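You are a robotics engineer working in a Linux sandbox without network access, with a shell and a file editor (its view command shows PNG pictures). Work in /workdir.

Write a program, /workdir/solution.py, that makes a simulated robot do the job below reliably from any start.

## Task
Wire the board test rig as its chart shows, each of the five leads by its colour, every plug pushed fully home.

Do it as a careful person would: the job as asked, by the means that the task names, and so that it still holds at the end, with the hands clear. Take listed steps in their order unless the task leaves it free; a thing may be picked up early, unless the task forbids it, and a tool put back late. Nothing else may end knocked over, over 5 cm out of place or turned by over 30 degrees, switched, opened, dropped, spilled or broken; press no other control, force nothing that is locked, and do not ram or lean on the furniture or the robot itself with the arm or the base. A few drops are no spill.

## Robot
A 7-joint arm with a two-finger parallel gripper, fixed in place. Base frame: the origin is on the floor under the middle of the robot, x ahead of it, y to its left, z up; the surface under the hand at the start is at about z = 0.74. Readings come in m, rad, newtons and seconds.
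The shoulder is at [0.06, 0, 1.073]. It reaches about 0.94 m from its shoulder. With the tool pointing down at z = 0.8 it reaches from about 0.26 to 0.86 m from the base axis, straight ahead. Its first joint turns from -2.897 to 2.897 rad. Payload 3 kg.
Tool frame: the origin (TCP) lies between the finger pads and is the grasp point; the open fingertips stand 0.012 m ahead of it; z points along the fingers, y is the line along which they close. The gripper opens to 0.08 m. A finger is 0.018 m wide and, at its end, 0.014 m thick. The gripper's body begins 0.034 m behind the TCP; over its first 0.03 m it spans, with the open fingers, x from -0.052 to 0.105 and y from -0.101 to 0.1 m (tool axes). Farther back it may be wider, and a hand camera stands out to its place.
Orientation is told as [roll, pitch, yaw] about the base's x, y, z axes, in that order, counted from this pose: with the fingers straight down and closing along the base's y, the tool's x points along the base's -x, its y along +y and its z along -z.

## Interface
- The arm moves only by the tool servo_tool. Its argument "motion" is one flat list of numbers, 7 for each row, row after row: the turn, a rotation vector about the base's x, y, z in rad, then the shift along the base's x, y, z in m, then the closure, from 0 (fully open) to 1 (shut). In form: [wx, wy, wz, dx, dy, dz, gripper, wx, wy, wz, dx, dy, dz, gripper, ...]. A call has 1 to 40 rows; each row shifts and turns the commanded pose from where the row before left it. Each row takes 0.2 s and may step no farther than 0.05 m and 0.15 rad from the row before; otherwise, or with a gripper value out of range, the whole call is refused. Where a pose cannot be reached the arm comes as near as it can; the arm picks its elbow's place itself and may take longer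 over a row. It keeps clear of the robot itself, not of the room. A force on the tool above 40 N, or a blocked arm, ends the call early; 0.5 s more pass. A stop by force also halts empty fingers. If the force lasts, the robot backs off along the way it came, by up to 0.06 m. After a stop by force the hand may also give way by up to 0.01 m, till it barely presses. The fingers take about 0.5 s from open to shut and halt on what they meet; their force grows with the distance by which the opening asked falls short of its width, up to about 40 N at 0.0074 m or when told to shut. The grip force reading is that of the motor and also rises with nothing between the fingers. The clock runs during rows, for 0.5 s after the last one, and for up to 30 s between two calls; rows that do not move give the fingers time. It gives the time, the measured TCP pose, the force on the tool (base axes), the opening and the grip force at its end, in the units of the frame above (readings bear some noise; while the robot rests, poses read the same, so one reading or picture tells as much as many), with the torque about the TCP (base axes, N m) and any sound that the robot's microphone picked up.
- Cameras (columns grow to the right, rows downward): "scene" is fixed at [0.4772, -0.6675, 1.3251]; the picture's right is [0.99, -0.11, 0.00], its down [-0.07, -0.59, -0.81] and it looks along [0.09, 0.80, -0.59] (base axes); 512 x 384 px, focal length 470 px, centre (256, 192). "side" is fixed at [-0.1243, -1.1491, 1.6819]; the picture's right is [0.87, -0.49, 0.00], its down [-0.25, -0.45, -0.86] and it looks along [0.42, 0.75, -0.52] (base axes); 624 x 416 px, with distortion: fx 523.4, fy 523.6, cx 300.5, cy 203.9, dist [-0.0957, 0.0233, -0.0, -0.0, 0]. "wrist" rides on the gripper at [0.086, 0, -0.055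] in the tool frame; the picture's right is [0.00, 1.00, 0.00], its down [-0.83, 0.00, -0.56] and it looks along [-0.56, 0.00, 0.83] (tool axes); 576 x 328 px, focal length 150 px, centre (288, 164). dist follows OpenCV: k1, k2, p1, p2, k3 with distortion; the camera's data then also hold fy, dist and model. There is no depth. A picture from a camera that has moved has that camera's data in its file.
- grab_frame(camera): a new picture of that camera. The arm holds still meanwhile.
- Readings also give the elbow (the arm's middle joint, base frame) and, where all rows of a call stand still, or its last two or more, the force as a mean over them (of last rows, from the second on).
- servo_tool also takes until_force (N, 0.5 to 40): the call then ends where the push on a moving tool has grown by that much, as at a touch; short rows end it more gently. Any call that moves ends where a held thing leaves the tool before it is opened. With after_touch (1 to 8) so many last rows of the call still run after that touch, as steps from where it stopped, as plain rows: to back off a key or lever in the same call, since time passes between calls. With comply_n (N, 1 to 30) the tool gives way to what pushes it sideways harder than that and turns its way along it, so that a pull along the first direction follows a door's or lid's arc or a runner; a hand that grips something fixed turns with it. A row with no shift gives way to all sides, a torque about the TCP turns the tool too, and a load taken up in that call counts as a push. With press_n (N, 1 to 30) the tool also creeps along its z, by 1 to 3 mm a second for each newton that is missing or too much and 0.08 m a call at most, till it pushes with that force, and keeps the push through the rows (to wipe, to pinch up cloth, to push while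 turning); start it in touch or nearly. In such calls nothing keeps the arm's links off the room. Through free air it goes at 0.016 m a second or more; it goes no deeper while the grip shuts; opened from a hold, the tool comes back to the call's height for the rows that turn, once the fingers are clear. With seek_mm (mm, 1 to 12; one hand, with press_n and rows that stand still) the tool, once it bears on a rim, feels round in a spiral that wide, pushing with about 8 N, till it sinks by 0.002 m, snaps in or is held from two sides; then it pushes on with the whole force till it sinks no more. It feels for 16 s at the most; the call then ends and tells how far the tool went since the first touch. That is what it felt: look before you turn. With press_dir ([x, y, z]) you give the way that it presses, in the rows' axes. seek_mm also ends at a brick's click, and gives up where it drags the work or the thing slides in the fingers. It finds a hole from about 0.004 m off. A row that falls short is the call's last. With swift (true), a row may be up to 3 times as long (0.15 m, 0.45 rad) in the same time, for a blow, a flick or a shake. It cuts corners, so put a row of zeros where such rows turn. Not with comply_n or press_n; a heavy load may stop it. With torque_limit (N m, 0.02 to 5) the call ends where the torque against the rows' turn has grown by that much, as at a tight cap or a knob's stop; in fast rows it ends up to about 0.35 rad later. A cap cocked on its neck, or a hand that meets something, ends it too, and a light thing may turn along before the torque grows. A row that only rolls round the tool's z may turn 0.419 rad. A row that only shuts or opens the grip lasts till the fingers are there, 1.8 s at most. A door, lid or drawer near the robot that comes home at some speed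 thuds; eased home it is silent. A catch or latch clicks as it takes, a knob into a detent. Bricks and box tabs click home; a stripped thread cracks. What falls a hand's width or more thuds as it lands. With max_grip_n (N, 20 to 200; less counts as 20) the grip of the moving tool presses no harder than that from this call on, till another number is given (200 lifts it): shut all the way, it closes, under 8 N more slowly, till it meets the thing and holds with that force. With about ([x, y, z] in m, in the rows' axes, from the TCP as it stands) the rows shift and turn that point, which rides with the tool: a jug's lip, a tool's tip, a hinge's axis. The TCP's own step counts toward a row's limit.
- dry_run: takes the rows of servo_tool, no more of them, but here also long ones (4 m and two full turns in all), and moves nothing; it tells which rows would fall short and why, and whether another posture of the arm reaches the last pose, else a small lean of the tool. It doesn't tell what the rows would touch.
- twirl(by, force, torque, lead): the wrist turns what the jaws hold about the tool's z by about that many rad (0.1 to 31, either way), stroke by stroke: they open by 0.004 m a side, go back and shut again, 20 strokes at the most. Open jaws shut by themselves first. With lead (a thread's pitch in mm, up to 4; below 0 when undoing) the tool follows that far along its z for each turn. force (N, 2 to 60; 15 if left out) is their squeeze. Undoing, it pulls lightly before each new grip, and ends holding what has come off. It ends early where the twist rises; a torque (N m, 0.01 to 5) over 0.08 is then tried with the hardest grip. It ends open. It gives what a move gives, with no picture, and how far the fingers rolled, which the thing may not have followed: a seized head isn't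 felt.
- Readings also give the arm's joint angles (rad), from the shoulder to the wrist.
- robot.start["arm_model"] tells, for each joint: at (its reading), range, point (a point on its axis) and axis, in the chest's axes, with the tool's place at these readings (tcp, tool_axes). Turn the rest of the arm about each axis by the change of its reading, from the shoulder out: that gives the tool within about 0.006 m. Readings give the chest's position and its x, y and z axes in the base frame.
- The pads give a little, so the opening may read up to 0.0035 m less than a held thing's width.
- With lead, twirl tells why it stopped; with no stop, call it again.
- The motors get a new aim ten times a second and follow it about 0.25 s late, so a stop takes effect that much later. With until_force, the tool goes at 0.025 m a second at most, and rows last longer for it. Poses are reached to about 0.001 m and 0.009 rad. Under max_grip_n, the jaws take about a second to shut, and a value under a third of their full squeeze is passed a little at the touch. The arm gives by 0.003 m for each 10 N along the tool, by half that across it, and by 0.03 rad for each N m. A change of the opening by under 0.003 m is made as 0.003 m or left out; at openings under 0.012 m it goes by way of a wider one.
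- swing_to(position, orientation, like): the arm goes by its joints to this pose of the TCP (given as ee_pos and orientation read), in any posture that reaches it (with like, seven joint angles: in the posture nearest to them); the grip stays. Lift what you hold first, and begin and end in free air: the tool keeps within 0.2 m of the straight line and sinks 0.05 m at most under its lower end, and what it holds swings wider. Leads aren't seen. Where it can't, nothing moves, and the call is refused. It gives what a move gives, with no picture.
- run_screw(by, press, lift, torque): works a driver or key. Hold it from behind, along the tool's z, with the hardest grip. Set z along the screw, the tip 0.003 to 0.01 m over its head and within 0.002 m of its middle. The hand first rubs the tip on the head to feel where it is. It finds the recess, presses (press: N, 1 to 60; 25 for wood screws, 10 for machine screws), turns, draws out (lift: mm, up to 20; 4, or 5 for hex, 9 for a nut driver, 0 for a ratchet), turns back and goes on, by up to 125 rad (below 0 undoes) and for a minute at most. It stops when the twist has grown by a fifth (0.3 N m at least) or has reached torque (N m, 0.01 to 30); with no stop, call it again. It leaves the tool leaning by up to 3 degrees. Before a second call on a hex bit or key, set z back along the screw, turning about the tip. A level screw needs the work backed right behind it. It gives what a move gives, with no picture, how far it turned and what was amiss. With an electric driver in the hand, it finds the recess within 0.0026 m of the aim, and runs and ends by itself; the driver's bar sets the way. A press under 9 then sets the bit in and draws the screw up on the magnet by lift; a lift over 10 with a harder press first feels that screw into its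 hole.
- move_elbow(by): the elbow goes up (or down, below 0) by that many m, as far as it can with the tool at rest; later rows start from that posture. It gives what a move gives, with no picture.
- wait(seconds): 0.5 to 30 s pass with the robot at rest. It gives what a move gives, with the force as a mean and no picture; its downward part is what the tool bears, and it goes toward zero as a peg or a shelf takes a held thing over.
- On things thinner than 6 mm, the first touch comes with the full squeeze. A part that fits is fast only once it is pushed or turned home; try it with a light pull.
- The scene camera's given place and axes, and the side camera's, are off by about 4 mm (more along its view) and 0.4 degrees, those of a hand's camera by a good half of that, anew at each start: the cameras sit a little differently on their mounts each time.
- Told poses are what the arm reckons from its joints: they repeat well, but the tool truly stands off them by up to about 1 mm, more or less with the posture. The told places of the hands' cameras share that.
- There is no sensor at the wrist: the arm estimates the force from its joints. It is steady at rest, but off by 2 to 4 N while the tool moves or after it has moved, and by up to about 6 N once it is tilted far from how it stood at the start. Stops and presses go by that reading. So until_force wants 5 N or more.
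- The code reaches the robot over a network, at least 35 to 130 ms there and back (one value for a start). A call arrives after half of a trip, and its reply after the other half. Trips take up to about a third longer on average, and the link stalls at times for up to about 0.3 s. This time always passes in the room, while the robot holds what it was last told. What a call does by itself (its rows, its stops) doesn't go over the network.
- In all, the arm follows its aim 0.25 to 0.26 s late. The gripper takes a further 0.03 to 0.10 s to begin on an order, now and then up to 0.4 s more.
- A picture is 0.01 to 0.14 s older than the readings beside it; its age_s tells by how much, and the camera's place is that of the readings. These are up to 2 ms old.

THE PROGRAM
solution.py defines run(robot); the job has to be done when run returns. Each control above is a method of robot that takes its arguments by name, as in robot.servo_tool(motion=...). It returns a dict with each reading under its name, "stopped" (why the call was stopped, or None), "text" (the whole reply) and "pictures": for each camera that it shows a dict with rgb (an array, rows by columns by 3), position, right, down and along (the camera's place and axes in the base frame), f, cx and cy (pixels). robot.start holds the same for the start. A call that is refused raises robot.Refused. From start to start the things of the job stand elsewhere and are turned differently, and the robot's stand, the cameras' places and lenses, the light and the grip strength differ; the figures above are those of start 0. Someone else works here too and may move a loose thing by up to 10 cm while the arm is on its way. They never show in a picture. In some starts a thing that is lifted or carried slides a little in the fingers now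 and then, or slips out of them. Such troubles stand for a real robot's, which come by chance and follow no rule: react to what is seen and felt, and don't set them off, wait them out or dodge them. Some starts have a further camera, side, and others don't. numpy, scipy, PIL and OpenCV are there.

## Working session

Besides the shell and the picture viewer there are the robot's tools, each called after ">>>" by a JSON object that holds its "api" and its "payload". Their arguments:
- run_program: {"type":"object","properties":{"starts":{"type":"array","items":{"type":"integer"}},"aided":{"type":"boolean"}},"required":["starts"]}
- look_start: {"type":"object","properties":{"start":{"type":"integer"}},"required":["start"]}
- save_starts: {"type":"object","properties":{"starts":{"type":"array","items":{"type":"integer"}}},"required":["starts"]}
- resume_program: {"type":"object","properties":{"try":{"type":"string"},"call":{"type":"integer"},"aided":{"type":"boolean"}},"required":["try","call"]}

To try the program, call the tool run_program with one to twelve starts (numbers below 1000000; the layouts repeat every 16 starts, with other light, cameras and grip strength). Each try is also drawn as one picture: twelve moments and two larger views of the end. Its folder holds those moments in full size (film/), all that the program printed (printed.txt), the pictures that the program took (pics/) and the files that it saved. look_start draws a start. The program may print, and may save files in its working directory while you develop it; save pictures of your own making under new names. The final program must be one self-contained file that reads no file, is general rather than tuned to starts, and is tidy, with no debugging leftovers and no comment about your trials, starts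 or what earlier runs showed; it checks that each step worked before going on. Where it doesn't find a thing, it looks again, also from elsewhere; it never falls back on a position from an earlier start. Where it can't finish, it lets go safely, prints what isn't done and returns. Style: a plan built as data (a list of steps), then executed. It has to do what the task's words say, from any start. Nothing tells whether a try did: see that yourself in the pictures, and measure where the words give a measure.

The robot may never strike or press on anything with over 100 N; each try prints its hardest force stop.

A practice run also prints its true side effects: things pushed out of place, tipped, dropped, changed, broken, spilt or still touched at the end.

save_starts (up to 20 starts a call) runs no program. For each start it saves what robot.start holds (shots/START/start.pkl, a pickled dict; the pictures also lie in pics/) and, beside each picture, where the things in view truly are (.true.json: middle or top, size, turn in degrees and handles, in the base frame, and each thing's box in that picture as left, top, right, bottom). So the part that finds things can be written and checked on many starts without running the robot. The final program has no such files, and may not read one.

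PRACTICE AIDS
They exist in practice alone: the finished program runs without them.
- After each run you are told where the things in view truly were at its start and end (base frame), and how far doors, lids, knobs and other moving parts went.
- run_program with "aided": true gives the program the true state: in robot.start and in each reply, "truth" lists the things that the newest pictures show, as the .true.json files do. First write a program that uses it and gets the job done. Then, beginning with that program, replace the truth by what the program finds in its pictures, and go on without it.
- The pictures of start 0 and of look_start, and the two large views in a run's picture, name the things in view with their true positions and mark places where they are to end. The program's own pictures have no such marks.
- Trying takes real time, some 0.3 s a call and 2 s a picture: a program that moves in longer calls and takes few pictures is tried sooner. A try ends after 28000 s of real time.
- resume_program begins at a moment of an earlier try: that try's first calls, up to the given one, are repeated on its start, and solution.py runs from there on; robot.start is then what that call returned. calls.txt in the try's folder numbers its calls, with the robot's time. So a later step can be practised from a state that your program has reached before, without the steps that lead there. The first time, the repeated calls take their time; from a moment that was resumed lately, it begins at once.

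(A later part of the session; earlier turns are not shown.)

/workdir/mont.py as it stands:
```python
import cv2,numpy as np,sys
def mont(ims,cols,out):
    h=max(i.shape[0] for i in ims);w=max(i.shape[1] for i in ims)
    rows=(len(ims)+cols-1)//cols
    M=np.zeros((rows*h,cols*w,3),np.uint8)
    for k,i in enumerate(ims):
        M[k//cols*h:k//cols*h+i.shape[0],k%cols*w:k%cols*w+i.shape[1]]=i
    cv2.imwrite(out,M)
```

View /workdir/v/a.png

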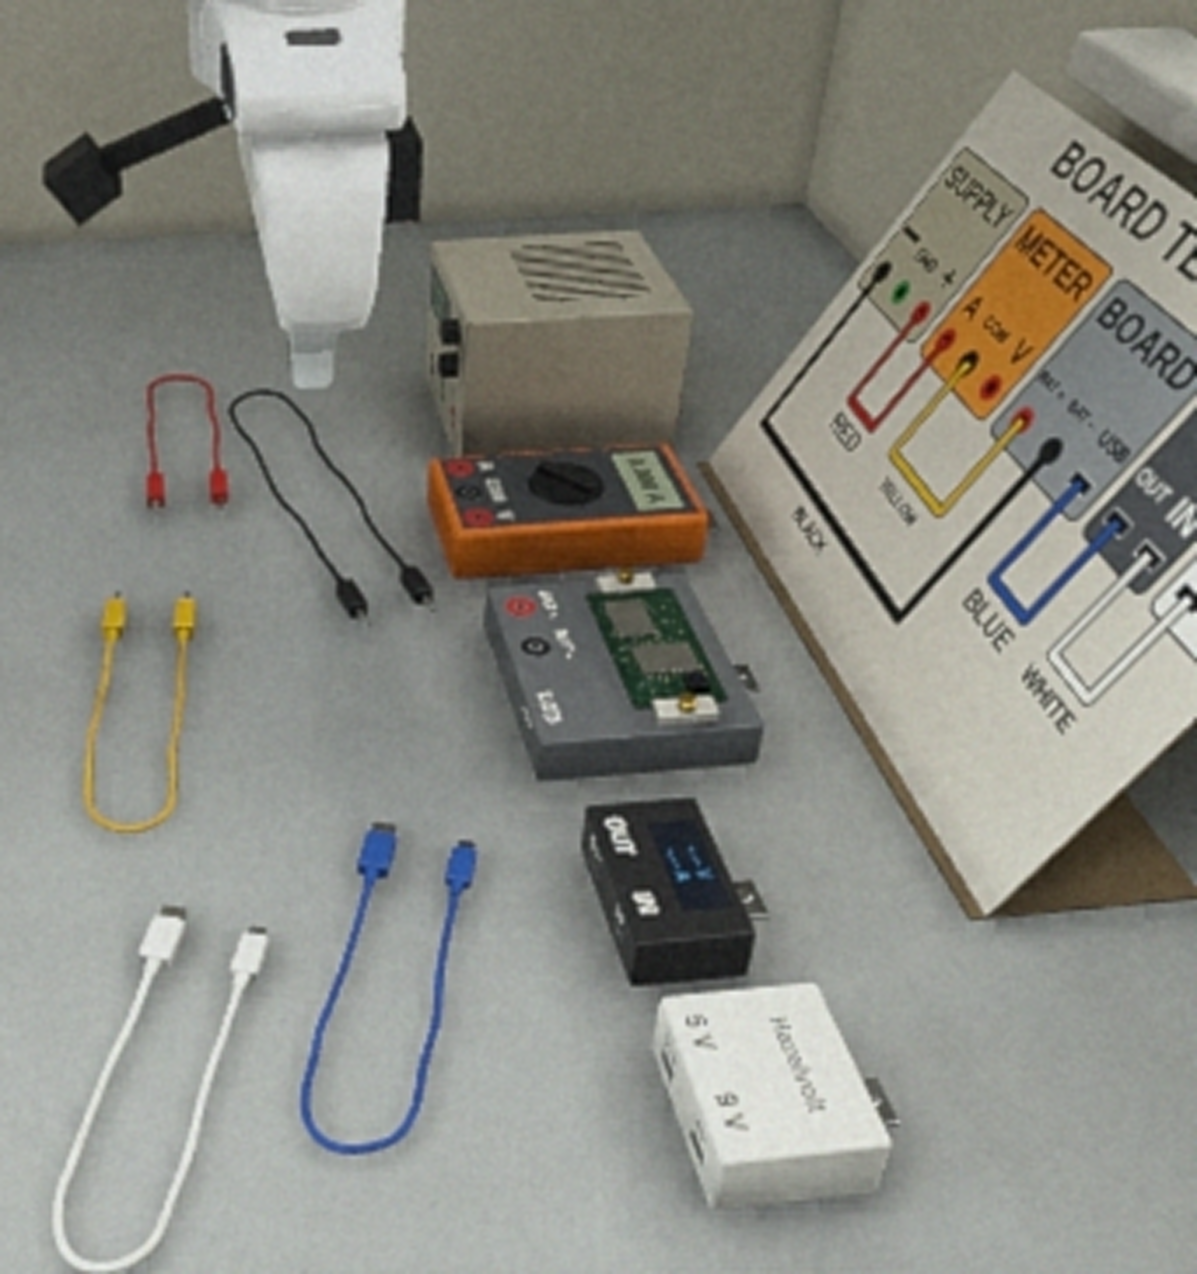

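View /workdir/v/scene0.png

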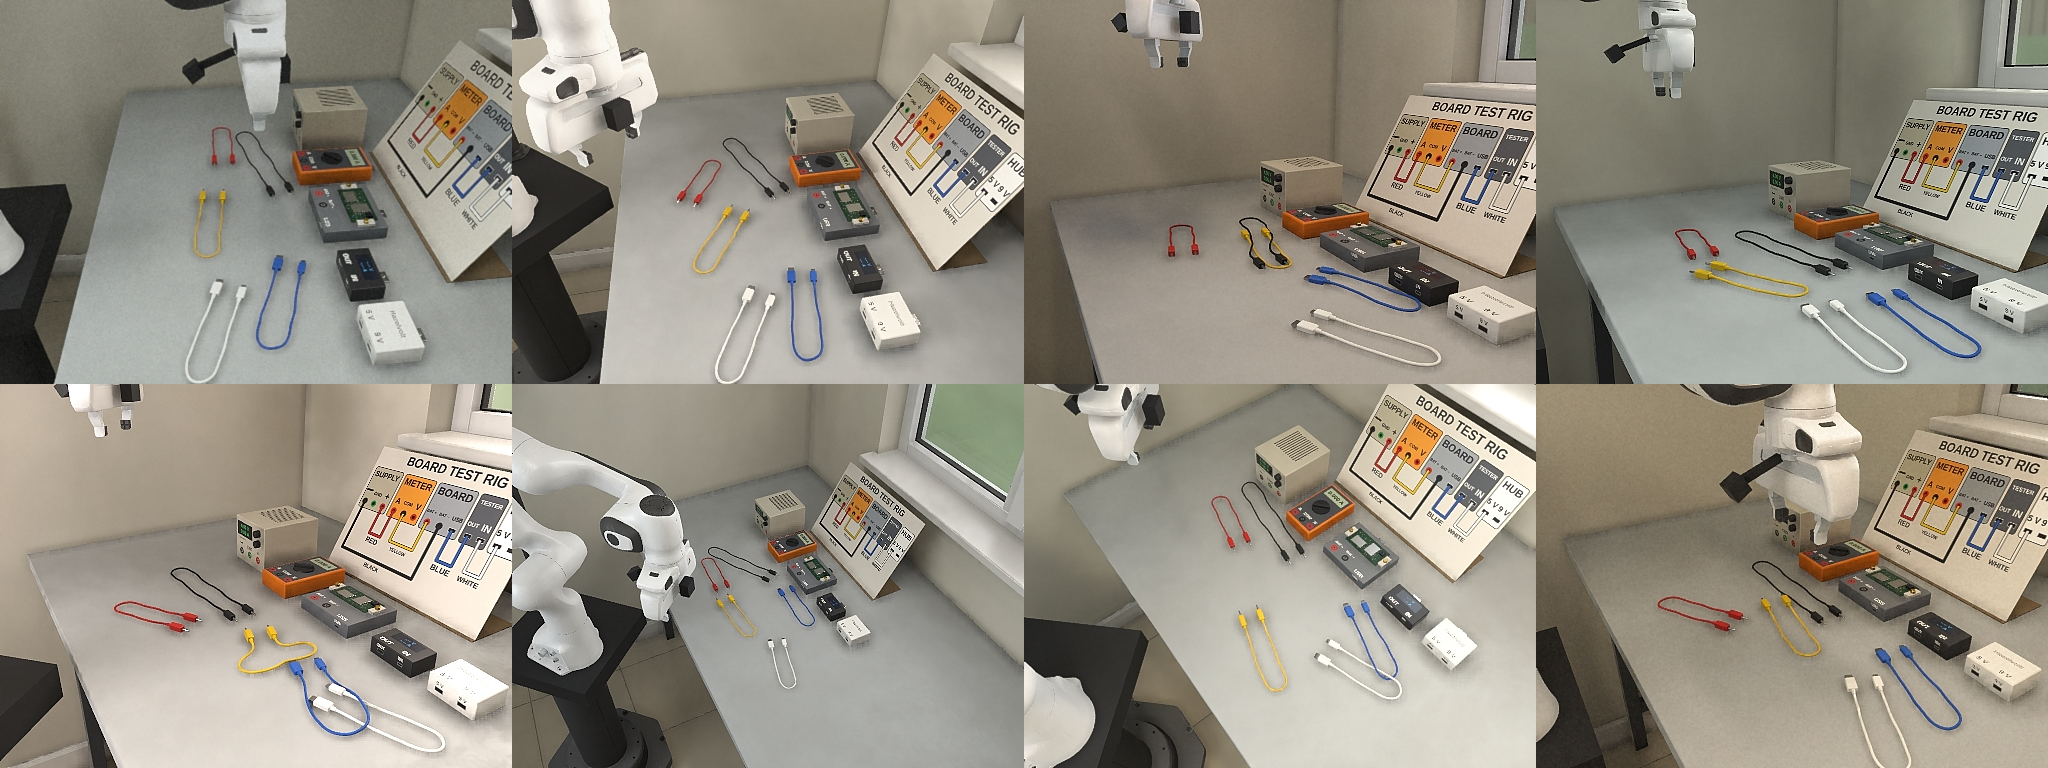

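View /workdir/v/scene8.png

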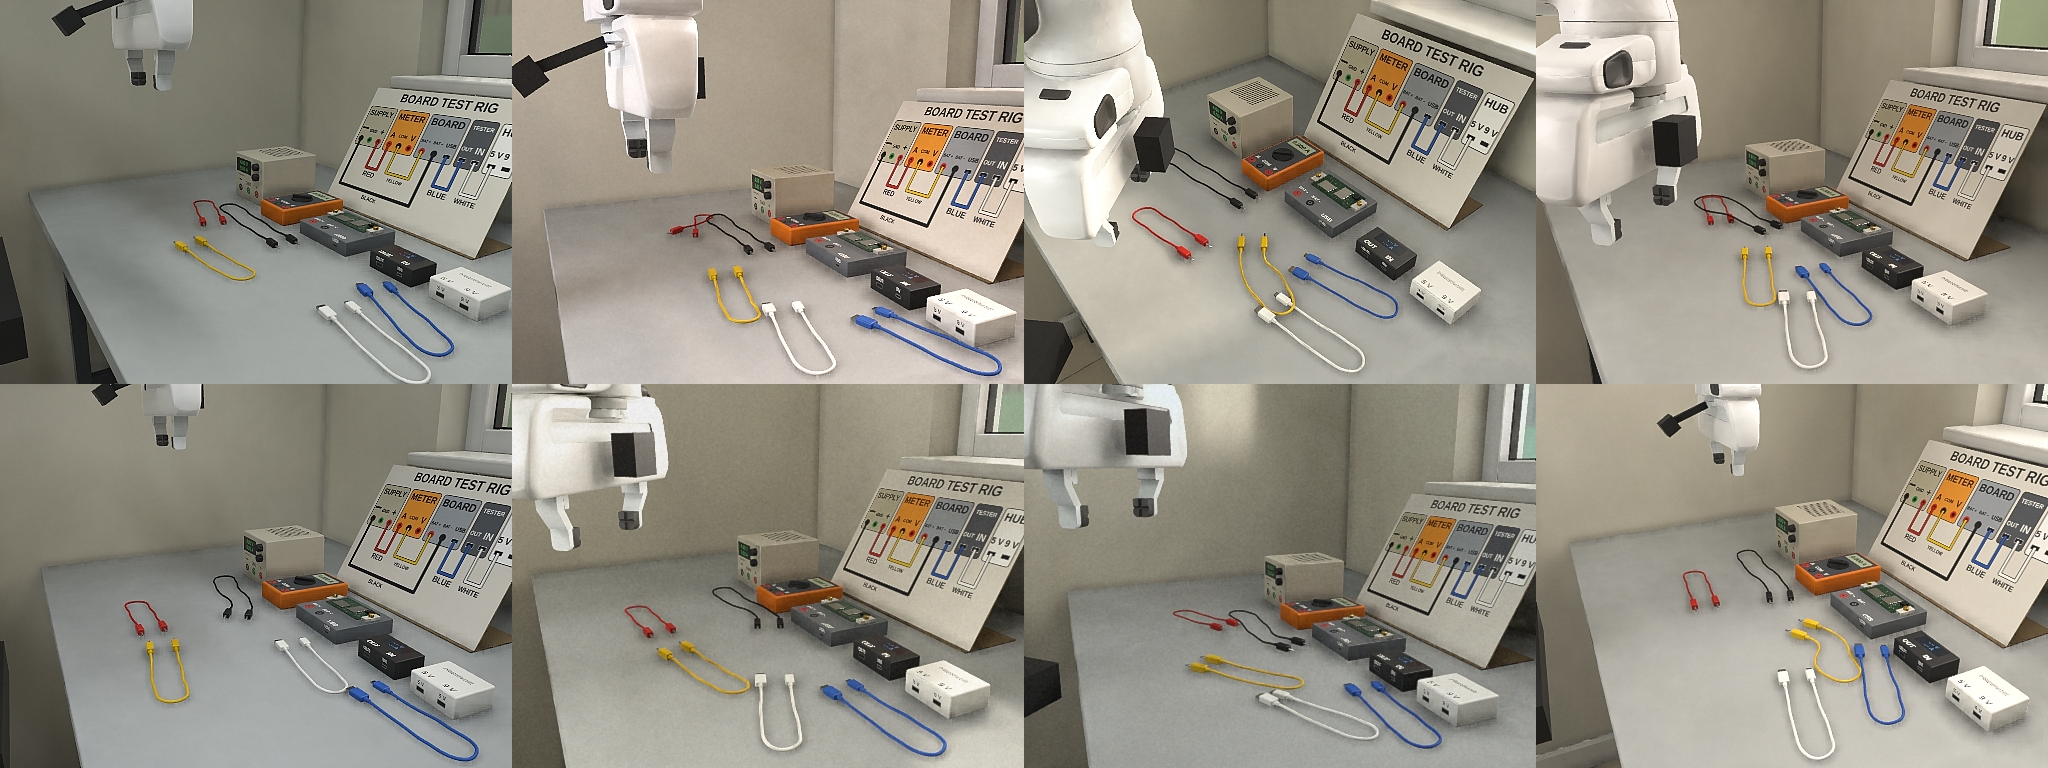

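View /workdir/v/wrist0.png

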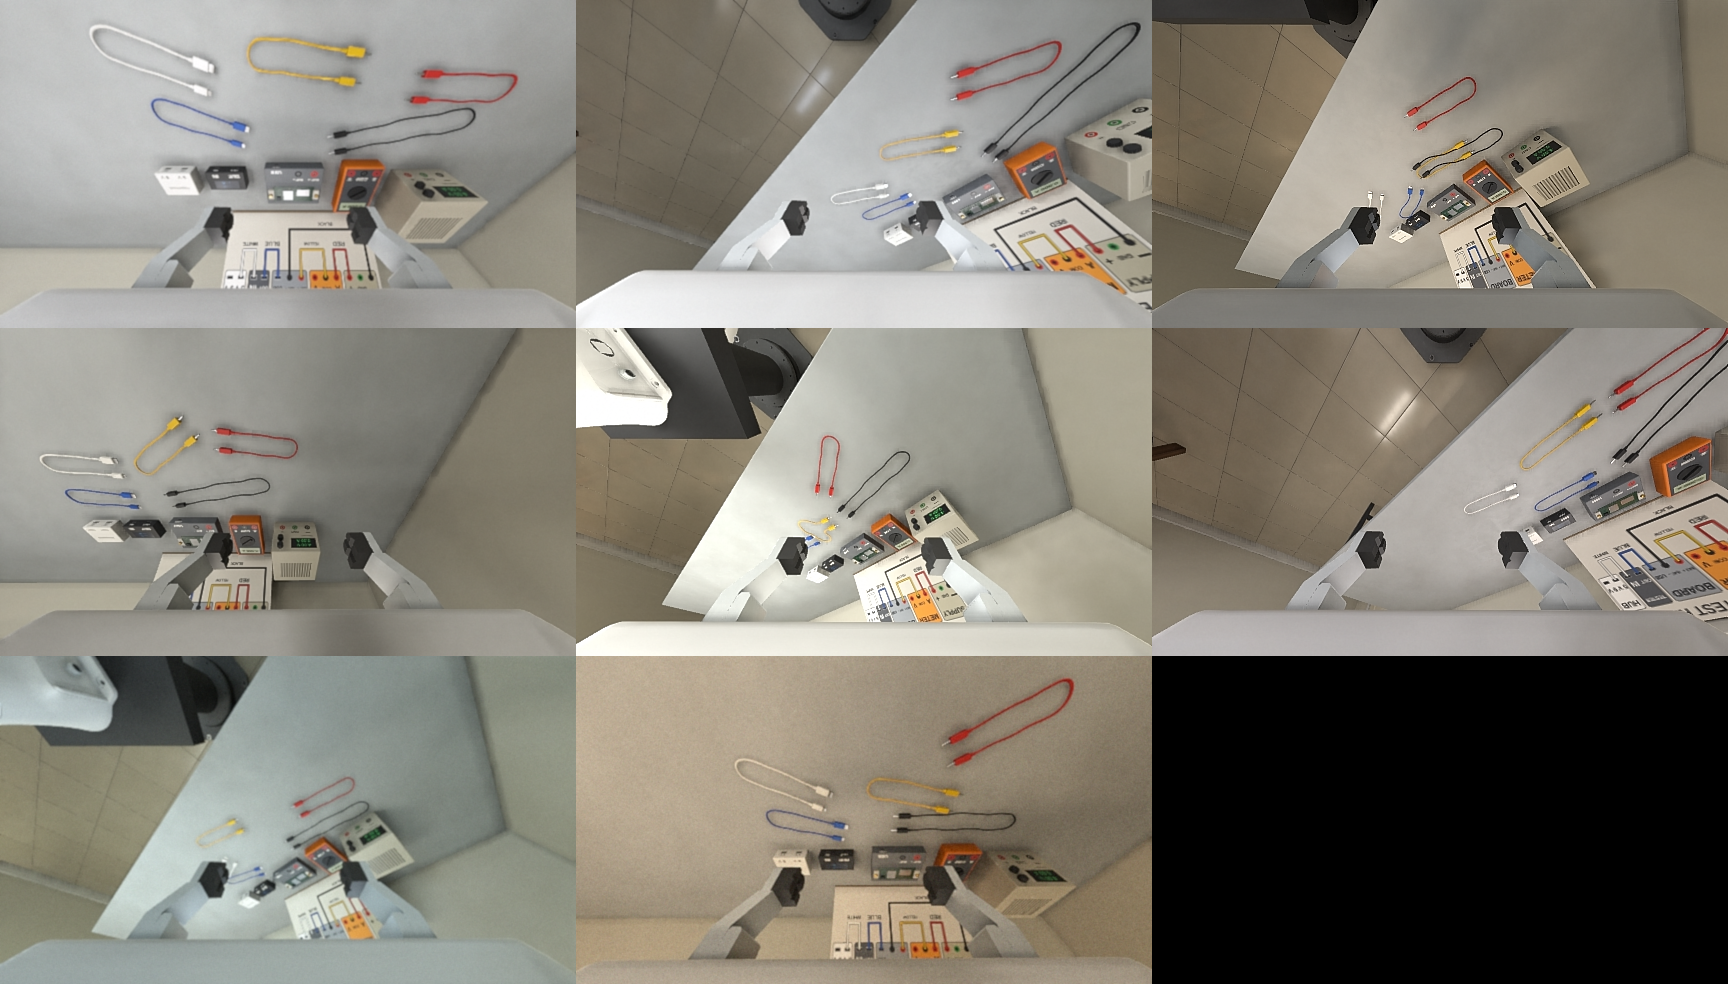

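```bash
cd /workdir; python3 -c "
import json,pickle,numpy as np
for s in range(16):
    d=pickle.load(open(f'shots/{s}/start.pkl','rb'))
    w=d['pictures']['wrist']
    print(s,d['ee_pos'],d['orientation'],d['chest position'],list(d['pictures']),w['f'],w['rgb'].shape,np.round(w['position']-d['ee_pos'],4),d['pictures']['scene']['f'],d['pictures']['scene']['position'], [k for k in w if k in('dist','fy')])
    T={}
    for c in ['scene','wrist','side']:
      try:
        for t in json.load(open(f'shots/{s}/pics/000_{c}.true.json'))['things']:
            T[(t['name'],tuple(t['centre']))]=t
      except Exception as e: pass
    print('   ',[(n.replace(' plug','').replace('banana','').replace(' usb',''),c,t.get('yaw'),t.get('tilt')) for (n,c),t in T.items() if 'lead' not in n])
"
python3 -c "
from mont import *
im=cv2.imread('shots/6/pics/000_scene.png')
im2=cv2.imread('shots/10/pics/000_scene.png')
im3=cv2.imread('shots/4/pics/000_scene.png')
mont([cv2.resize(im2[0:330,170:512],None,fx=3,fy=3,interpolation=cv2.INTER_CUBIC),cv2.resize(im3[54:384,170:512],None,fx=3,fy=3,interpolation=cv2.INTER_CUBIC)],2,'v/a.png')
"
```

```text
0 [0.557, 0.0182, 0.9938] [0.0, 0.0, 0.0] [-0.0003, 0.0001, 1.0731] ['scene', 'wrist', 'side'] 150.2 (328, 576, 3) [-0.0856 -0.0005  0.0548] 470.1 [ 0.4772 -0.6675  1.3251] []
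    [('red ', (0.489, 0.262, 0.746), 179.0, 90), ('red ', (0.531, 0.261, 0.746), 179.0, 90), ('yellow ', (0.458, 0.128, 0.746), -7.0, 90), ('yellow ', (0.5, 0.123, 0.746), -7.0, 90), ('black ', (0.601, 0.125, 0.746), -168.0, 90), ('black ', (0.642, 0.134, 0.746), -168.0, 90), ('white wide', (0.474, -0.129, 0.744), -20.0, 90), ('white small', (0.514, -0.144, 0.744), -20.0, 90), ('blue wide', (0.583, -0.085, 0.744), -20.0, 90), ('blue small', (0.622, -0.099, 0.744), -20.0, 90)]
1 [0.4082, 0.0913, 1.0189] [0.0, 0.0, 0.0] [0.0, 0.0, 1.073] ['scene', 'wrist', 'side'] 150.2 (328, 576, 3) [-0.0859  0.      0.055 ] 428.3 [ 0.9297 -0.2455  1.3752] []
    [('red ', (0.338, 0.281, 0.746), -162.0, 90), ('red ', (0.378, 0.294, 0.746), -162.0, 90), ('yellow ', (0.461, 0.302, 0.746), 12.0, 90), ('yellow ', (0.502, 0.311, 0.746), 12.0, 90), ('black ', (0.503, 0.408, 0.746), -116.0, 90), ('black ', (0.521, 0.446, 0.746), -116.0, 90), ('white wide', (0.631, 0.141, 0.744), 15.0, 90), ('white small', (0.672, 0.152, 0.744), 15.0, 90), ('blue wide', (0.675, 0.222, 0.744), 34.0, 90), ('blue small', (0.71, 0.245, 0.744), 33.0, 90)]
2 [0.3176, 0.4609, 1.0811] [0.0, 0.0, 0.0] [-0.0001, -0.0002, 1.073] ['scene', 'wrist', 'side'] 150.2 (328, 576, 3) [-0.0853 -0.0001  0.055 ] 510.4 [ 0.7865 -0.3728  1.0796] []
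    [('red ', (0.339, 0.392, 0.746), -150.0, 90), ('red ', (0.375, 0.413, 0.746), -150.0, 90), ('yellow ', (0.428, 0.523, 0.746), 35.0, 90), ('yellow ', (0.463, 0.548, 0.746), 35.0, 90), ('black ', (0.509, 0.387, 0.746), -136.0, 90), ('black ', (0.54, 0.416, 0.746), -137.0, 90), ('white wide', (0.64, 0.207, 0.744), 74.0, 90), ('white small', (0.652, 0.248, 0.744), 74.0, 90), ('blue wide', (0.617, 0.357, 0.744), 80.0, 90), ('blue small', (0.624, 0.398, 0.744), 80.0, 90)]
3 [0.433, 0.2185, 1.0299] [0.0, 0.0, 0.002] [0.0001, 0.0, 1.0729] ['scene', 'wrist', 'side'] 150.2 (328, 576, 3) [-0.0858  0.0003  0.0548] 503.8 [ 0.1396 -0.7438  1.0609] []
    [('red ', (0.419, 0.078, 0.746), 173.0, 90), ('red ', (0.461, 0.073, 0.746), 173.0, 90), ('yellow ', (0.402, -0.016, 0.746), 31.0, 90), ('yellow ', (0.438, 0.006, 0.746), 31.0, 90), ('black ', (0.582, -0.102, 0.746), -170.0, 90), ('black ', (0.624, -0.095, 0.746), -170.0, 90), ('white wide', (0.485, -0.213, 0.744), -5.0, 90), ('white small', (0.527, -0.217, 0.744), -5.0, 90), ('blue wide', (0.589, -0.228, 0.744), -6.0, 90), ('blue small', (0.63, -0.233, 0.744), -6.0, 90)]
4 [0.1447, 0.5119, 1.0785] [0.0, 0.0, 0.0] [-0.0001, -0.0001, 1.0729] ['scene', 'wrist', 'side'] 150.2 (328, 576, 3) [-0.0858  0.0001  0.0548] 498.1 [ 0.6479 -0.3573  1.2048] []
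    [('red ', (0.311, 0.369, 0.746), -104.0, 90), ('red ', (0.322, 0.41, 0.746), -104.0, 90), ('yellow ', (0.442, 0.376, 0.746), 29.0, 90), ('yellow ', (0.479, 0.397, 0.746), 29.0, 90), ('black ', (0.39, 0.435, 0.746), -130.0, 90), ('black ', (0.417, 0.467, 0.746), -130.0, 90), ('white wide', (0.596, 0.221, 0.744), 67.0, 90), ('white small', (0.612, 0.26, 0.744), 67.0, 90), ('blue wide', (0.542, 0.299, 0.744), 31.0, 90), ('blue small', (0.579, 0.32, 0.744), 31.0, 90)]
5 [0.4343, -0.0144, 1.0871] [0.0, 0.0, 0.0] [0.0001, 0.0001, 1.0731] ['scene', 'wrist', 'side'] 150.2 (328, 576, 3) [-0.0859  0.0001  0.0551] 527.5 [ 0.9399 -0.775   1.9815] []
    [('red ', (0.347, 0.381, 0.746), -138.0, 90), ('red ', (0.378, 0.409, 0.746), -138.0, 90), ('yellow ', (0.387, 0.32, 0.746), 50.0, 90), ('yellow ', (0.414, 0.352, 0.746), 50.0, 90), ('black ', (0.497, 0.475, 0.746), -106.0, 90), ('black ', (0.509, 0.516, 0.746), -106.0, 90), ('white wide', (0.604, 0.205, 0.744), 30.0, 90), ('white small', (0.64, 0.226, 0.744), 30.0, 90), ('blue wide', (0.565, 0.431, 0.744), 44.0, 90), ('blue small', (0.596, 0.46, 0.744), 44.0, 90)]
6 [0.1952, 0.4402, 1.0862] [0.0, 0.0, 0.0] [-0.0, 0.0, 1.073] ['scene', 'wrist', 'side'] 150.2 (328, 576, 3) [-0.0856  0.      0.0551] 418.5 [ 0.5147 -0.1327  1.5932] []
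    [('red ', (0.32, 0.472, 0.746), -150.0, 90), ('red ', (0.356, 0.493, 0.746), -150.0, 90), ('yellow ', (0.382, 0.266, 0.746), 28.0, 90), ('yellow ', (0.419, 0.286, 0.746), 27.0, 90), ('black ', (0.459, 0.449, 0.746), -145.0, 90), ('black ', (0.494, 0.473, 0.746), -145.0, 90), ('white wide', (0.57, 0.195, 0.744), 64.0, 90), ('white small', (0.59, 0.232, 0.744), 63.0, 90), ('blue wide', (0.619, 0.317, 0.744), 27.0, 90), ('blue small', (0.656, 0.331, 0.744), 24.0, 90)]
7 [0.4722, -0.1114, 0.9873] [0.0, 0.0, 0.0] [0.0001, 0.0, 1.073] ['scene', 'wrist', 'side'] 150.2 (328, 576, 3) [-0.0855 -0.0001  0.0551] 483.8 [ 0.1322 -0.6336  1.2313] []
    [('red ', (0.417, 0.049, 0.746), -151.0, 90), ('red ', (0.454, 0.069, 0.746), -151.0, 90), ('yellow ', (0.519, 0.076, 0.746), -11.0, 90), ('yellow ', (0.56, 0.068, 0.746), -11.0, 90), ('black ', (0.576, -0.019, 0.746), -180.0, 90), ('black ', (0.618, -0.019, 0.746), -180.0, 90), ('white wide', (0.514, -0.196, 0.744), -26.0, 90), ('white small', (0.552, -0.214, 0.744), -26.0, 90), ('blue wide', (0.603, -0.169, 0.744), -15.0, 90), ('blue small', (0.643, -0.18, 0.744), -15.0, 90)]
8 [0.3423, -0.1761, 1.0552] [0.0, 0.0, 0.0] [0.0, -0.0, 1.0731] ['scene', 'wrist', 'side'] 150.2 (328, 576, 3) [-0.0857  0.      0.055 ] 495.6 [ 0.1289 -0.8096  1.0923] []
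    [('red ', (0.529, 0.088, 0.746), 163.0, 90), ('red ', (0.569, 0.076, 0.746), 163.0, 90), ('yellow ', (0.439, -0.01, 0.746), 8.0, 90), ('yellow ', (0.481, -0.004, 0.746), 8.0, 90), ('black ', (0.592, -0.083, 0.746), 176.0, 90), ('black ', (0.634, -0.086, 0.746), 176.0, 90), ('white wide', (0.523, -0.332, 0.744), -7.0, 90), ('white small', (0.565, -0.338, 0.744), -7.0, 90), ('blue wide', (0.614, -0.307, 0.744), -17.0, 90), ('blue small', (0.655, -0.319, 0.744), -17.0, 90)]
9 [0.3266, -0.2916, 0.9957] [-0.002, -0.002, 0.0] [-0.0, 0.0001, 1.073] ['scene', 'wrist', 'side'] 150.2 (328, 576, 3) [-0.0856  0.      0.0548] 524.1 [ 0.2242 -0.7602  1.058 ] []
    [('red ', (0.523, 0.244, 0.746), 162.0, 90), ('red ', (0.491, 0.281, 0.746), 117.0, 87), ('yellow ', (0.482, 0.012, 0.746), -11.0, 90), ('yellow ', (0.523, 0.003, 0.746), -11.0, 90), ('black ', (0.581, 0.096, 0.746), 174.0, 90), ('black ', (0.623, 0.092, 0.746), 179.0, 90), ('white wide', (0.509, -0.15, 0.744), -12.0, 90), ('white small', (0.55, -0.159, 0.744), -12.0, 90), ('blue wide', (0.608, -0.239, 0.744), 19.0, 90), ('blue small', (0.648, -0.226, 0.744), 19.0, 90)]
10 [0.3676, 0.12, 1.0905] [0.0, -0.002, 0.001] [0.0001, -0.0001, 1.073] ['scene', 'wrist', 'side'] 150.2 (328, 576, 3) [-0.0855 -0.0002  0.0546] 507.4 [ 0.5598 -0.2364  1.3934] []
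    [('red ', (0.317, 0.38, 0.746), -125.0, 90), ('red ', (0.341, 0.415, 0.746), -125.0, 90), ('yellow ', (0.412, 0.418, 0.746), 5.0, 90), ('yellow ', (0.454, 0.422, 0.746), 5.0, 90), ('black ', (0.386, 0.525, 0.746), -127.0, 90), ('black ', (0.411, 0.558, 0.746), -127.0, 90), ('white wide', (0.478, 0.262, 0.744), 55.0, 90), ('white small', (0.503, 0.296, 0.744), 55.0, 90), ('blue wide', (0.525, 0.355, 0.744), 61.0, 90), ('blue small', (0.546, 0.391, 0.744), 61.0, 90)]
11 [0.5479, -0.0146, 0.989] [0.0, 0.0, 0.0] [0.0001, 0.0002, 1.0731] ['scene', 'wrist', 'side'] 150.2 (328, 576, 3) [-0.0854 -0.0001  0.0548] 527.5 [ 0.7937 -0.3942  1.1472] []
    [('red ', (0.36, 0.535, 0.746), -149.0, 90), ('red ', (0.396, 0.557, 0.746), -149.0, 90), ('yellow ', (0.482, 0.41, 0.746), 21.0, 90), ('yellow ', (0.521, 0.425, 0.746), 21.0, 90), ('black ', (0.476, 0.515, 0.746), -123.0, 90), ('black ', (0.499, 0.55, 0.746), -123.0, 90), ('white wide', (0.593, 0.279, 0.744), 20.0, 90), ('white small', (0.633, 0.294, 0.744), 20.0, 90), ('blue wide', (0.599, 0.369, 0.744), 37.0, 90), ('blue small', (0.633, 0.394, 0.744), 37.0, 90)]
12 [0.4417, 0.0892, 1.0784] [0.0, 0.0, -0.002] [0.0, 0.0001, 1.073] ['scene', 'wrist', 'side'] 150.2 (328, 576, 3) [-0.0854  0.      0.0547] 519.1 [ 0.2176 -0.7141  1.1146] []
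    [('red ', (0.386, 0.152, 0.746), 179.0, 90), ('red ', (0.428, 0.151, 0.746), 179.0, 90), ('yellow ', (0.385, 0.074, 0.746), -10.0, 90), ('yellow ', (0.426, 0.066, 0.746), -10.0, 90), ('black ', (0.557, 0.161, 0.746), 145.0, 90), ('black ', (0.591, 0.137, 0.746), 145.0, 90), ('white wide', (0.588, -0.01, 0.744), -6.0, 90), ('white small', (0.63, -0.015, 0.744), -6.0, 90), ('blue wide', (0.611, -0.197, 0.744), 6.0, 90), ('blue small', (0.653, -0.193, 0.744), 6.0, 90)]
13 [0.4775, 0.0845, 1.0098] [0.0, 0.0, 0.0] [0.0002, -0.0, 1.073] ['scene', 'wrist', 'side'] 150.2 (328, 576, 3) [-0.0854 -0.0003  0.0549] 516.7 [ 0.7717 -0.3015  1.0949] []
    [('red ', (0.295, 0.433, 0.746), -131.0, 90), ('red ', (0.322, 0.464, 0.746), -131.0, 90), ('yellow ', (0.365, 0.365, 0.746), 59.0, 90), ('yellow ', (0.386, 0.401, 0.746), 59.0, 90), ('black ', (0.463, 0.534, 0.746), -159.0, 90), ('black ', (0.503, 0.549, 0.746), -160.0, 90), ('white wide', (0.543, 0.329, 0.744), 21.0, 90), ('white small', (0.582, 0.343, 0.744), 21.0, 90), ('blue wide', (0.648, 0.326, 0.744), 50.0, 90), ('blue small', (0.676, 0.358, 0.744), 50.0, 90)]
14 [0.5098, -0.0452, 1.0338] [0.0, 0.0, 0.0] [0.0001, -0.0001, 1.0729] ['scene', 'wrist', 'side'] 150.2 (328, 576, 3) [-0.0858 -0.0003  0.0551] 527.5 [ 0.8216 -0.4269  1.0695] []
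    [('red ', (0.321, 0.481, 0.746), -112.0, 90), ('red ', (0.337, 0.52, 0.746), -112.0, 90), ('yellow ', (0.395, 0.279, 0.746), 85.0, 90), ('yellow ', (0.399, 0.32, 0.746), 85.0, 90), ('black ', (0.491, 0.422, 0.746), -110.0, 90), ('black ', (0.506, 0.462, 0.746), -110.0, 90), ('white wide', (0.548, 0.216, 0.744), 68.0, 90), ('white small', (0.559, 0.239, 0.744), 78.0, 90), ('blue wide', (0.651, 0.293, 0.744), 41.0, 90), ('blue small', (0.683, 0.321, 0.744), 41.0, 90)]
15 [0.5085, 0.024, 1.0212] [0.0, 0.0, 0.0] [0.0, 0.0, 1.0729] ['scene', 'wrist', 'side'] 150.2 (328, 576, 3) [-0.0854  0.      0.0551] 504.9 [ 0.2293 -0.7974  1.2122] []
    [('red ', (0.436, 0.058, 0.746), 173.0, 90), ('red ', (0.478, 0.052, 0.746), 173.0, 90), ('yellow ', (0.567, -0.124, 0.746), 31.0, 90), ('yellow ', (0.603, -0.103, 0.746), 31.0, 90), ('black ', (0.578, 0.021, 0.746), 161.0, 90), ('black ', (0.618, 0.008, 0.746), 161.0, 90), ('white wide', (0.493, -0.226, 0.744), -17.0, 90), ('white small', (0.533, -0.238, 0.744), -17.0, 90), ('blue wide', (0.636, -0.215, 0.744), -26.0, 90), ('blue small', (0.673, -0.234, 0.744), -26.0, 90)]
```

View /workdir/v/a.png

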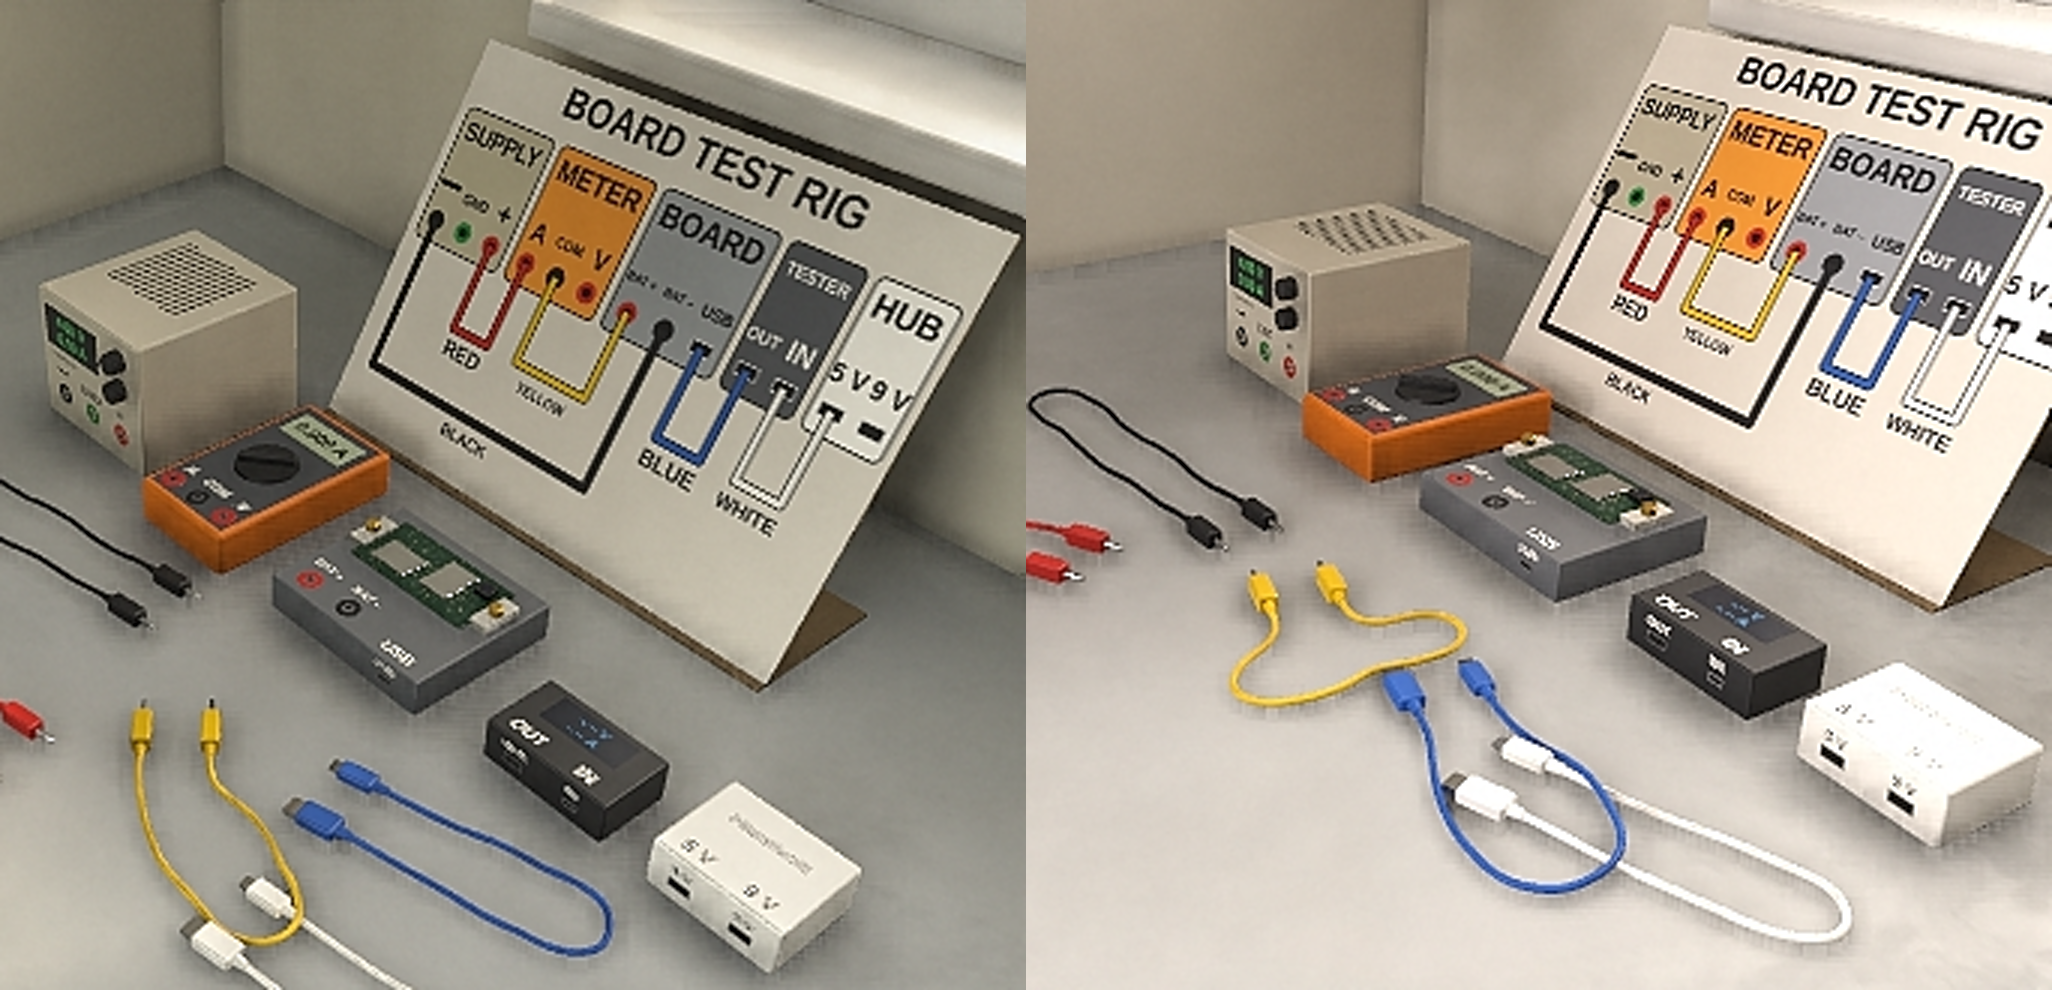

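```bash
cd /workdir; cat > base0.py <<'E'
import numpy as np, cv2, math, pickle, time
from scipy.spatial.transform import Rotation as Rot
R0=np.diag([-1.,1,-1])
def rpy(r,p,y): return Rot.from_euler('xyz',[r,p,y]).as_matrix()@R0
def tool(yaw,tilt=0.0):
    "tilt>0: fingers lean away from the camera side (camera sinks)"
    return Rot.from_euler('z',yaw).as_matrix()@Rot.from_euler('y',-tilt).as_matrix()@R0
class Arm:
    def __init__(s,robot):
        s.r=robot; s.take(robot.start); s.g=0.0; s.n=0
    def take(s,d):
        s.d=d; s.p=np.array(d['ee_pos']); s.R=rpy(*d['orientation']); return d
    def rows(s,ways,step=0.04,turn=0.12):
        p,R=s.p,s.R; out=[]
        for q,Q in ways:
            w=Rot.from_matrix(Q@R.T).as_rotvec(); dp=np.array(q)-p
            n=max(1,int(math.ceil(max(np.linalg.norm(dp)/step,np.linalg.norm(w)/turn))))
            out+=[list(w/n)+list(dp/n)+[s.g]]*n
            p,R=np.array(q),Q
        return out
    def run(s,rows,**k):
        for i in range(0,len(rows),40):
            s.take(s.r.servo_tool(motion=[float(x) for r in rows[i:i+40] for x in r],**k))
            if s.d['stopped']: print('STOP',s.d['stopped']); break
        return s.d
    def go(s,p,R,step=0.04,turn=0.12,**k): return s.run(s.rows([(p,R)],step,turn),**k)
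    def grip(s,g,**k):
        s.g=g; return s.run([[0]*6+[g]]*2,**k)
    def pic(s,name,cam='wrist'):
        d=s.r.grab_frame(camera=cam); P=d['pictures'][cam]
        pickle.dump(dict(P=P,p=s.p,R=s.R,o=s.d['opening'],q=s.d['joint angles']),open(f'{name}.pkl','wb'))
        return P
E
cat base0.py > solution.py; cat >> solution.py <<'E'
def run(robot):
    a=Arm(robot); D=math.radians
    t=time.time()
    d=a.go([0.5,0.0,0.95],tool(0)); print(d['text']); print(d.keys(), d['pictures'].keys(), time.time()-t)
    t=time.time()
    d=robot.grab_frame(camera='wrist'); print(d['text']); print(d.keys(), time.time()-t)
    k=0
    for p,y,tl in [([0.489,0.262,0.79],90,0),([0.489,0.262,0.765],0,0),([0.489,0.262,0.765],-90,0),([0.474,-0.129,0.765],-110,0),([0.514,-0.144,0.765],-110,0),([0.583,-0.085,0.765],-110,0),([0.622,-0.099,0.765],-110,0),([0.6,-0.09,0.765],-20,0),
        ([0.67,-0.24,0.80],0,15),([0.68,-0.13,0.80],0,15),([0.67,0.0,0.80],0,15),([0.70,0.05,0.82],0,-15),([0.70,0.17,0.82],0,-15),([0.63,0.29,0.80],0,20)]:
        a.go(a.p+[0,0,0.06],a.R)
        R=tool(D(y),D(tl))
        a.go(np.array(p)+[0,0,0.06],R); d=a.go(p,R,step=0.02); 
        print(k,p,a.p,d['orientation'],d['force'],d['joint angles'],d['clock'])
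        a.pic(f'e{k}'); k+=1
    a.pic('s','scene'); a.pic('sd','side')
E
```

```text
(no output)
```

>>> {"api": "run_program", "payload": {"starts": [0]}}

```text
start 0: the program ran to its end; ended at 64 s after 60 calls; force stops 0; side effects: none; picture: runs/002_start0/film.png
truly, at the start (base frame, m): red test lead middle [0.512, 0.359, 0.743]; red banana plug middle [0.489, 0.262, 0.746], turned 179.0 degrees; red banana plug middle [0.531, 0.261, 0.746], turned 179.0 degrees; yellow test lead middle [0.467, 0.023, 0.743]; yellow banana plug middle [0.458, 0.128, 0.746], turned -7.0 degrees; yellow banana plug middle [0.5, 0.123, 0.746], turned -7.0 degrees; black test lead middle [0.59, 0.277, 0.742]; black banana plug middle [0.601, 0.125, 0.746], turned -168.0 degrees; black banana plug middle [0.642, 0.134, 0.746], turned -168.0 degrees; white usb lead middle [0.462, -0.226, 0.742]; white wide usb plug middle [0.474, -0.129, 0.744], turned -20.0 degrees; white small usb plug middle [0.514, -0.144, 0.744], turned -20.0 degrees; blue usb lead middle [0.569, -0.185, 0.742]; blue wide usb plug middle [0.583, -0.085, 0.744], turned -20.0 degrees; blue small usb plug middle [0.622, -0.099, 0.744], turned -20.0 degrees
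truly, at the end (base frame, m): red test lead middle [0.512, 0.359, 0.743]; red banana plug middle [0.489, 0.262, 0.746], turned 179.0 degrees; red banana plug middle [0.531, 0.261, 0.746], turned 179.0 degrees; yellow test lead middle [0.467, 0.023, 0.743]; yellow banana plug middle [0.458, 0.128, 0.746], turned -7.0 degrees; yellow banana plug middle [0.5, 0.123, 0.746], turned -7.0 degrees; black test lead middle [0.59, 0.277, 0.742]; black banana plug middle [0.601, 0.125, 0.746], turned -168.0 degrees; black banana plug middle [0.642, 0.134, 0.746], turned -168.0 degrees; white usb lead middle [0.462, -0.226, 0.742]; white wide usb plug middle [0.474, -0.129, 0.744], turned -20.0 degrees; white small usb plug middle [0.514, -0.144, 0.744], turned -20.0 degrees; blue usb lead middle [0.569, -0.185, 0.742]; blue wide usb plug middle [0.583, -0.085, 0.744], turned -20.0 degrees; blue small usb plug middle [0.622, -0.099, 0.744], turned -20.0 degrees
 turn about the tool's z of: [2.094, -3.665]
chest position: [-0.0004, 0.0001, 1.0731]
chest axes: [[1.0, 0.0, 0.0001], [0.0, 1.0, 0.0], [-0.0001, 0.0, 1.0]]
dict_keys(['stopped', 'text', 'clock', 'ee_pos', 'orientation', 'force', 'moment', 'opening', 'grip_force', 'joint angles', 'elbow', "joints allow a turn about the tool's z of", 'chest position', 'chest axes', 'pictures']) dict_keys([]) 0.19703173637390137
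taken
dict_keys(['stopped', 'text', 'taken', 'pictures']) 0.2894761562347412
0 [0.489, 0.262, 0.79] [0.4891 0.2622 0.7902] [0.0, 0.003, 1.569] [0.6, -0.6, 1.6] [0.34, 0.428, 0.18, 2.361, -0.216, 0.368, -0.864] 6.7
1 [0.489, 0.262, 0.765] [0.4896 0.2618 0.7646] [0.0, -0.002, 0.011] [-0.2, -0.8, -0.2] [0.559, 0.489, -0.009, 2.349, 0.012, 0.302, 0.529] 12.4
2 [0.489, 0.262, 0.765] [0.4888 0.2628 0.765 ] [-0.004, -0.009, -1.571] [0.3, -0.8, 1.0] [0.888, 0.515, -0.279, 2.33, 0.396, 0.347, 1.84] 18.2
3 [0.474, -0.129, 0.765] [ 0.4742 -0.1291  0.7645] [-0.006, 0.0, -1.918] [0.0, 0.4, -0.2] [0.204, 0.436, -0.38, 2.531, 0.658, 0.262, 1.133] 23.1
4 [0.514, -0.144, 0.765] [ 0.5135 -0.1442  0.7653] [0.002, -0.007, -1.917] [-0.8, -1.0, 0.3] [0.211, 0.504, -0.415, 2.405, 0.623, 0.326, 1.162] 26.2
5 [0.583, -0.085, 0.765] [ 0.5822 -0.0856  0.7639] [-0.001, 0.0, -1.921] [0.7, -0.9, 0.7] [0.333, 0.599, -0.429, 2.225, 0.6, 0.431, 1.337] 29.8
6 [0.622, -0.099, 0.765] [ 0.622  -0.0985  0.765 ] [-0.002, 0.002, -1.922] [-2.1, -0.8, 0.9] [0.3, 0.674, -0.438, 2.077, 0.574, 0.511, 1.358] 33.1
7 [0.6, -0.09, 0.765] [ 0.5994 -0.0899  0.7659] [0.002, -0.004, -0.349] [0.7, 0.0, 0.9] [0.045, 0.569, -0.183, 2.192, 0.26, 0.396, 0.0] 38.9
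8 [0.67, -0.24, 0.8] [ 0.6695 -0.2415  0.8   ] [-0.002, -0.26, 0.004] [1.5, 0.4, -0.2] [-0.326, 0.661, -0.037, 1.948, 0.374, 0.307, -0.702] 44.3
9 [0.68, -0.13, 0.8] [ 0.6799 -0.1308  0.7998] [-0.003, -0.258, 0.002] [2.2, -0.9, 0.8] [-0.133, 0.618, -0.054, 2.047, 0.318, 0.234, -0.473] 48.0
10 [0.67, 0.0, 0.8] [ 6.705e-01 -1.000e-04  8.006e-01] [0.007, -0.262, -0.005] [0.7, -1.8, -0.8] [0.113, 0.574, -0.086, 2.145, 0.243, 0.168, -0.183] 51.7
11 [0.7, 0.05, 0.82] [0.6999 0.0498 0.8193] [-0.005, 0.265, 0.0] [0.0, 1.0, 0.1] [0.216, 0.761, -0.171, 1.578, 0.15, 1.082, -0.014] 55.6
12 [0.7, 0.17, 0.82] [0.6995 0.171  0.82  ] [0.005, 0.26, 0.003] [-1.3, 0.1, 0.9] [0.326, 0.808, -0.103, 1.484, 0.159, 1.112, 0.154] 59.5
13 [0.63, 0.29, 0.8] [0.6299 0.2895 0.7995] [0.0, -0.347, 0.002] [1.1, -0.9, -0.4] [0.764, 0.651, -0.284, 2.063, -0.073, 0.15, 0.632] 63.6
```

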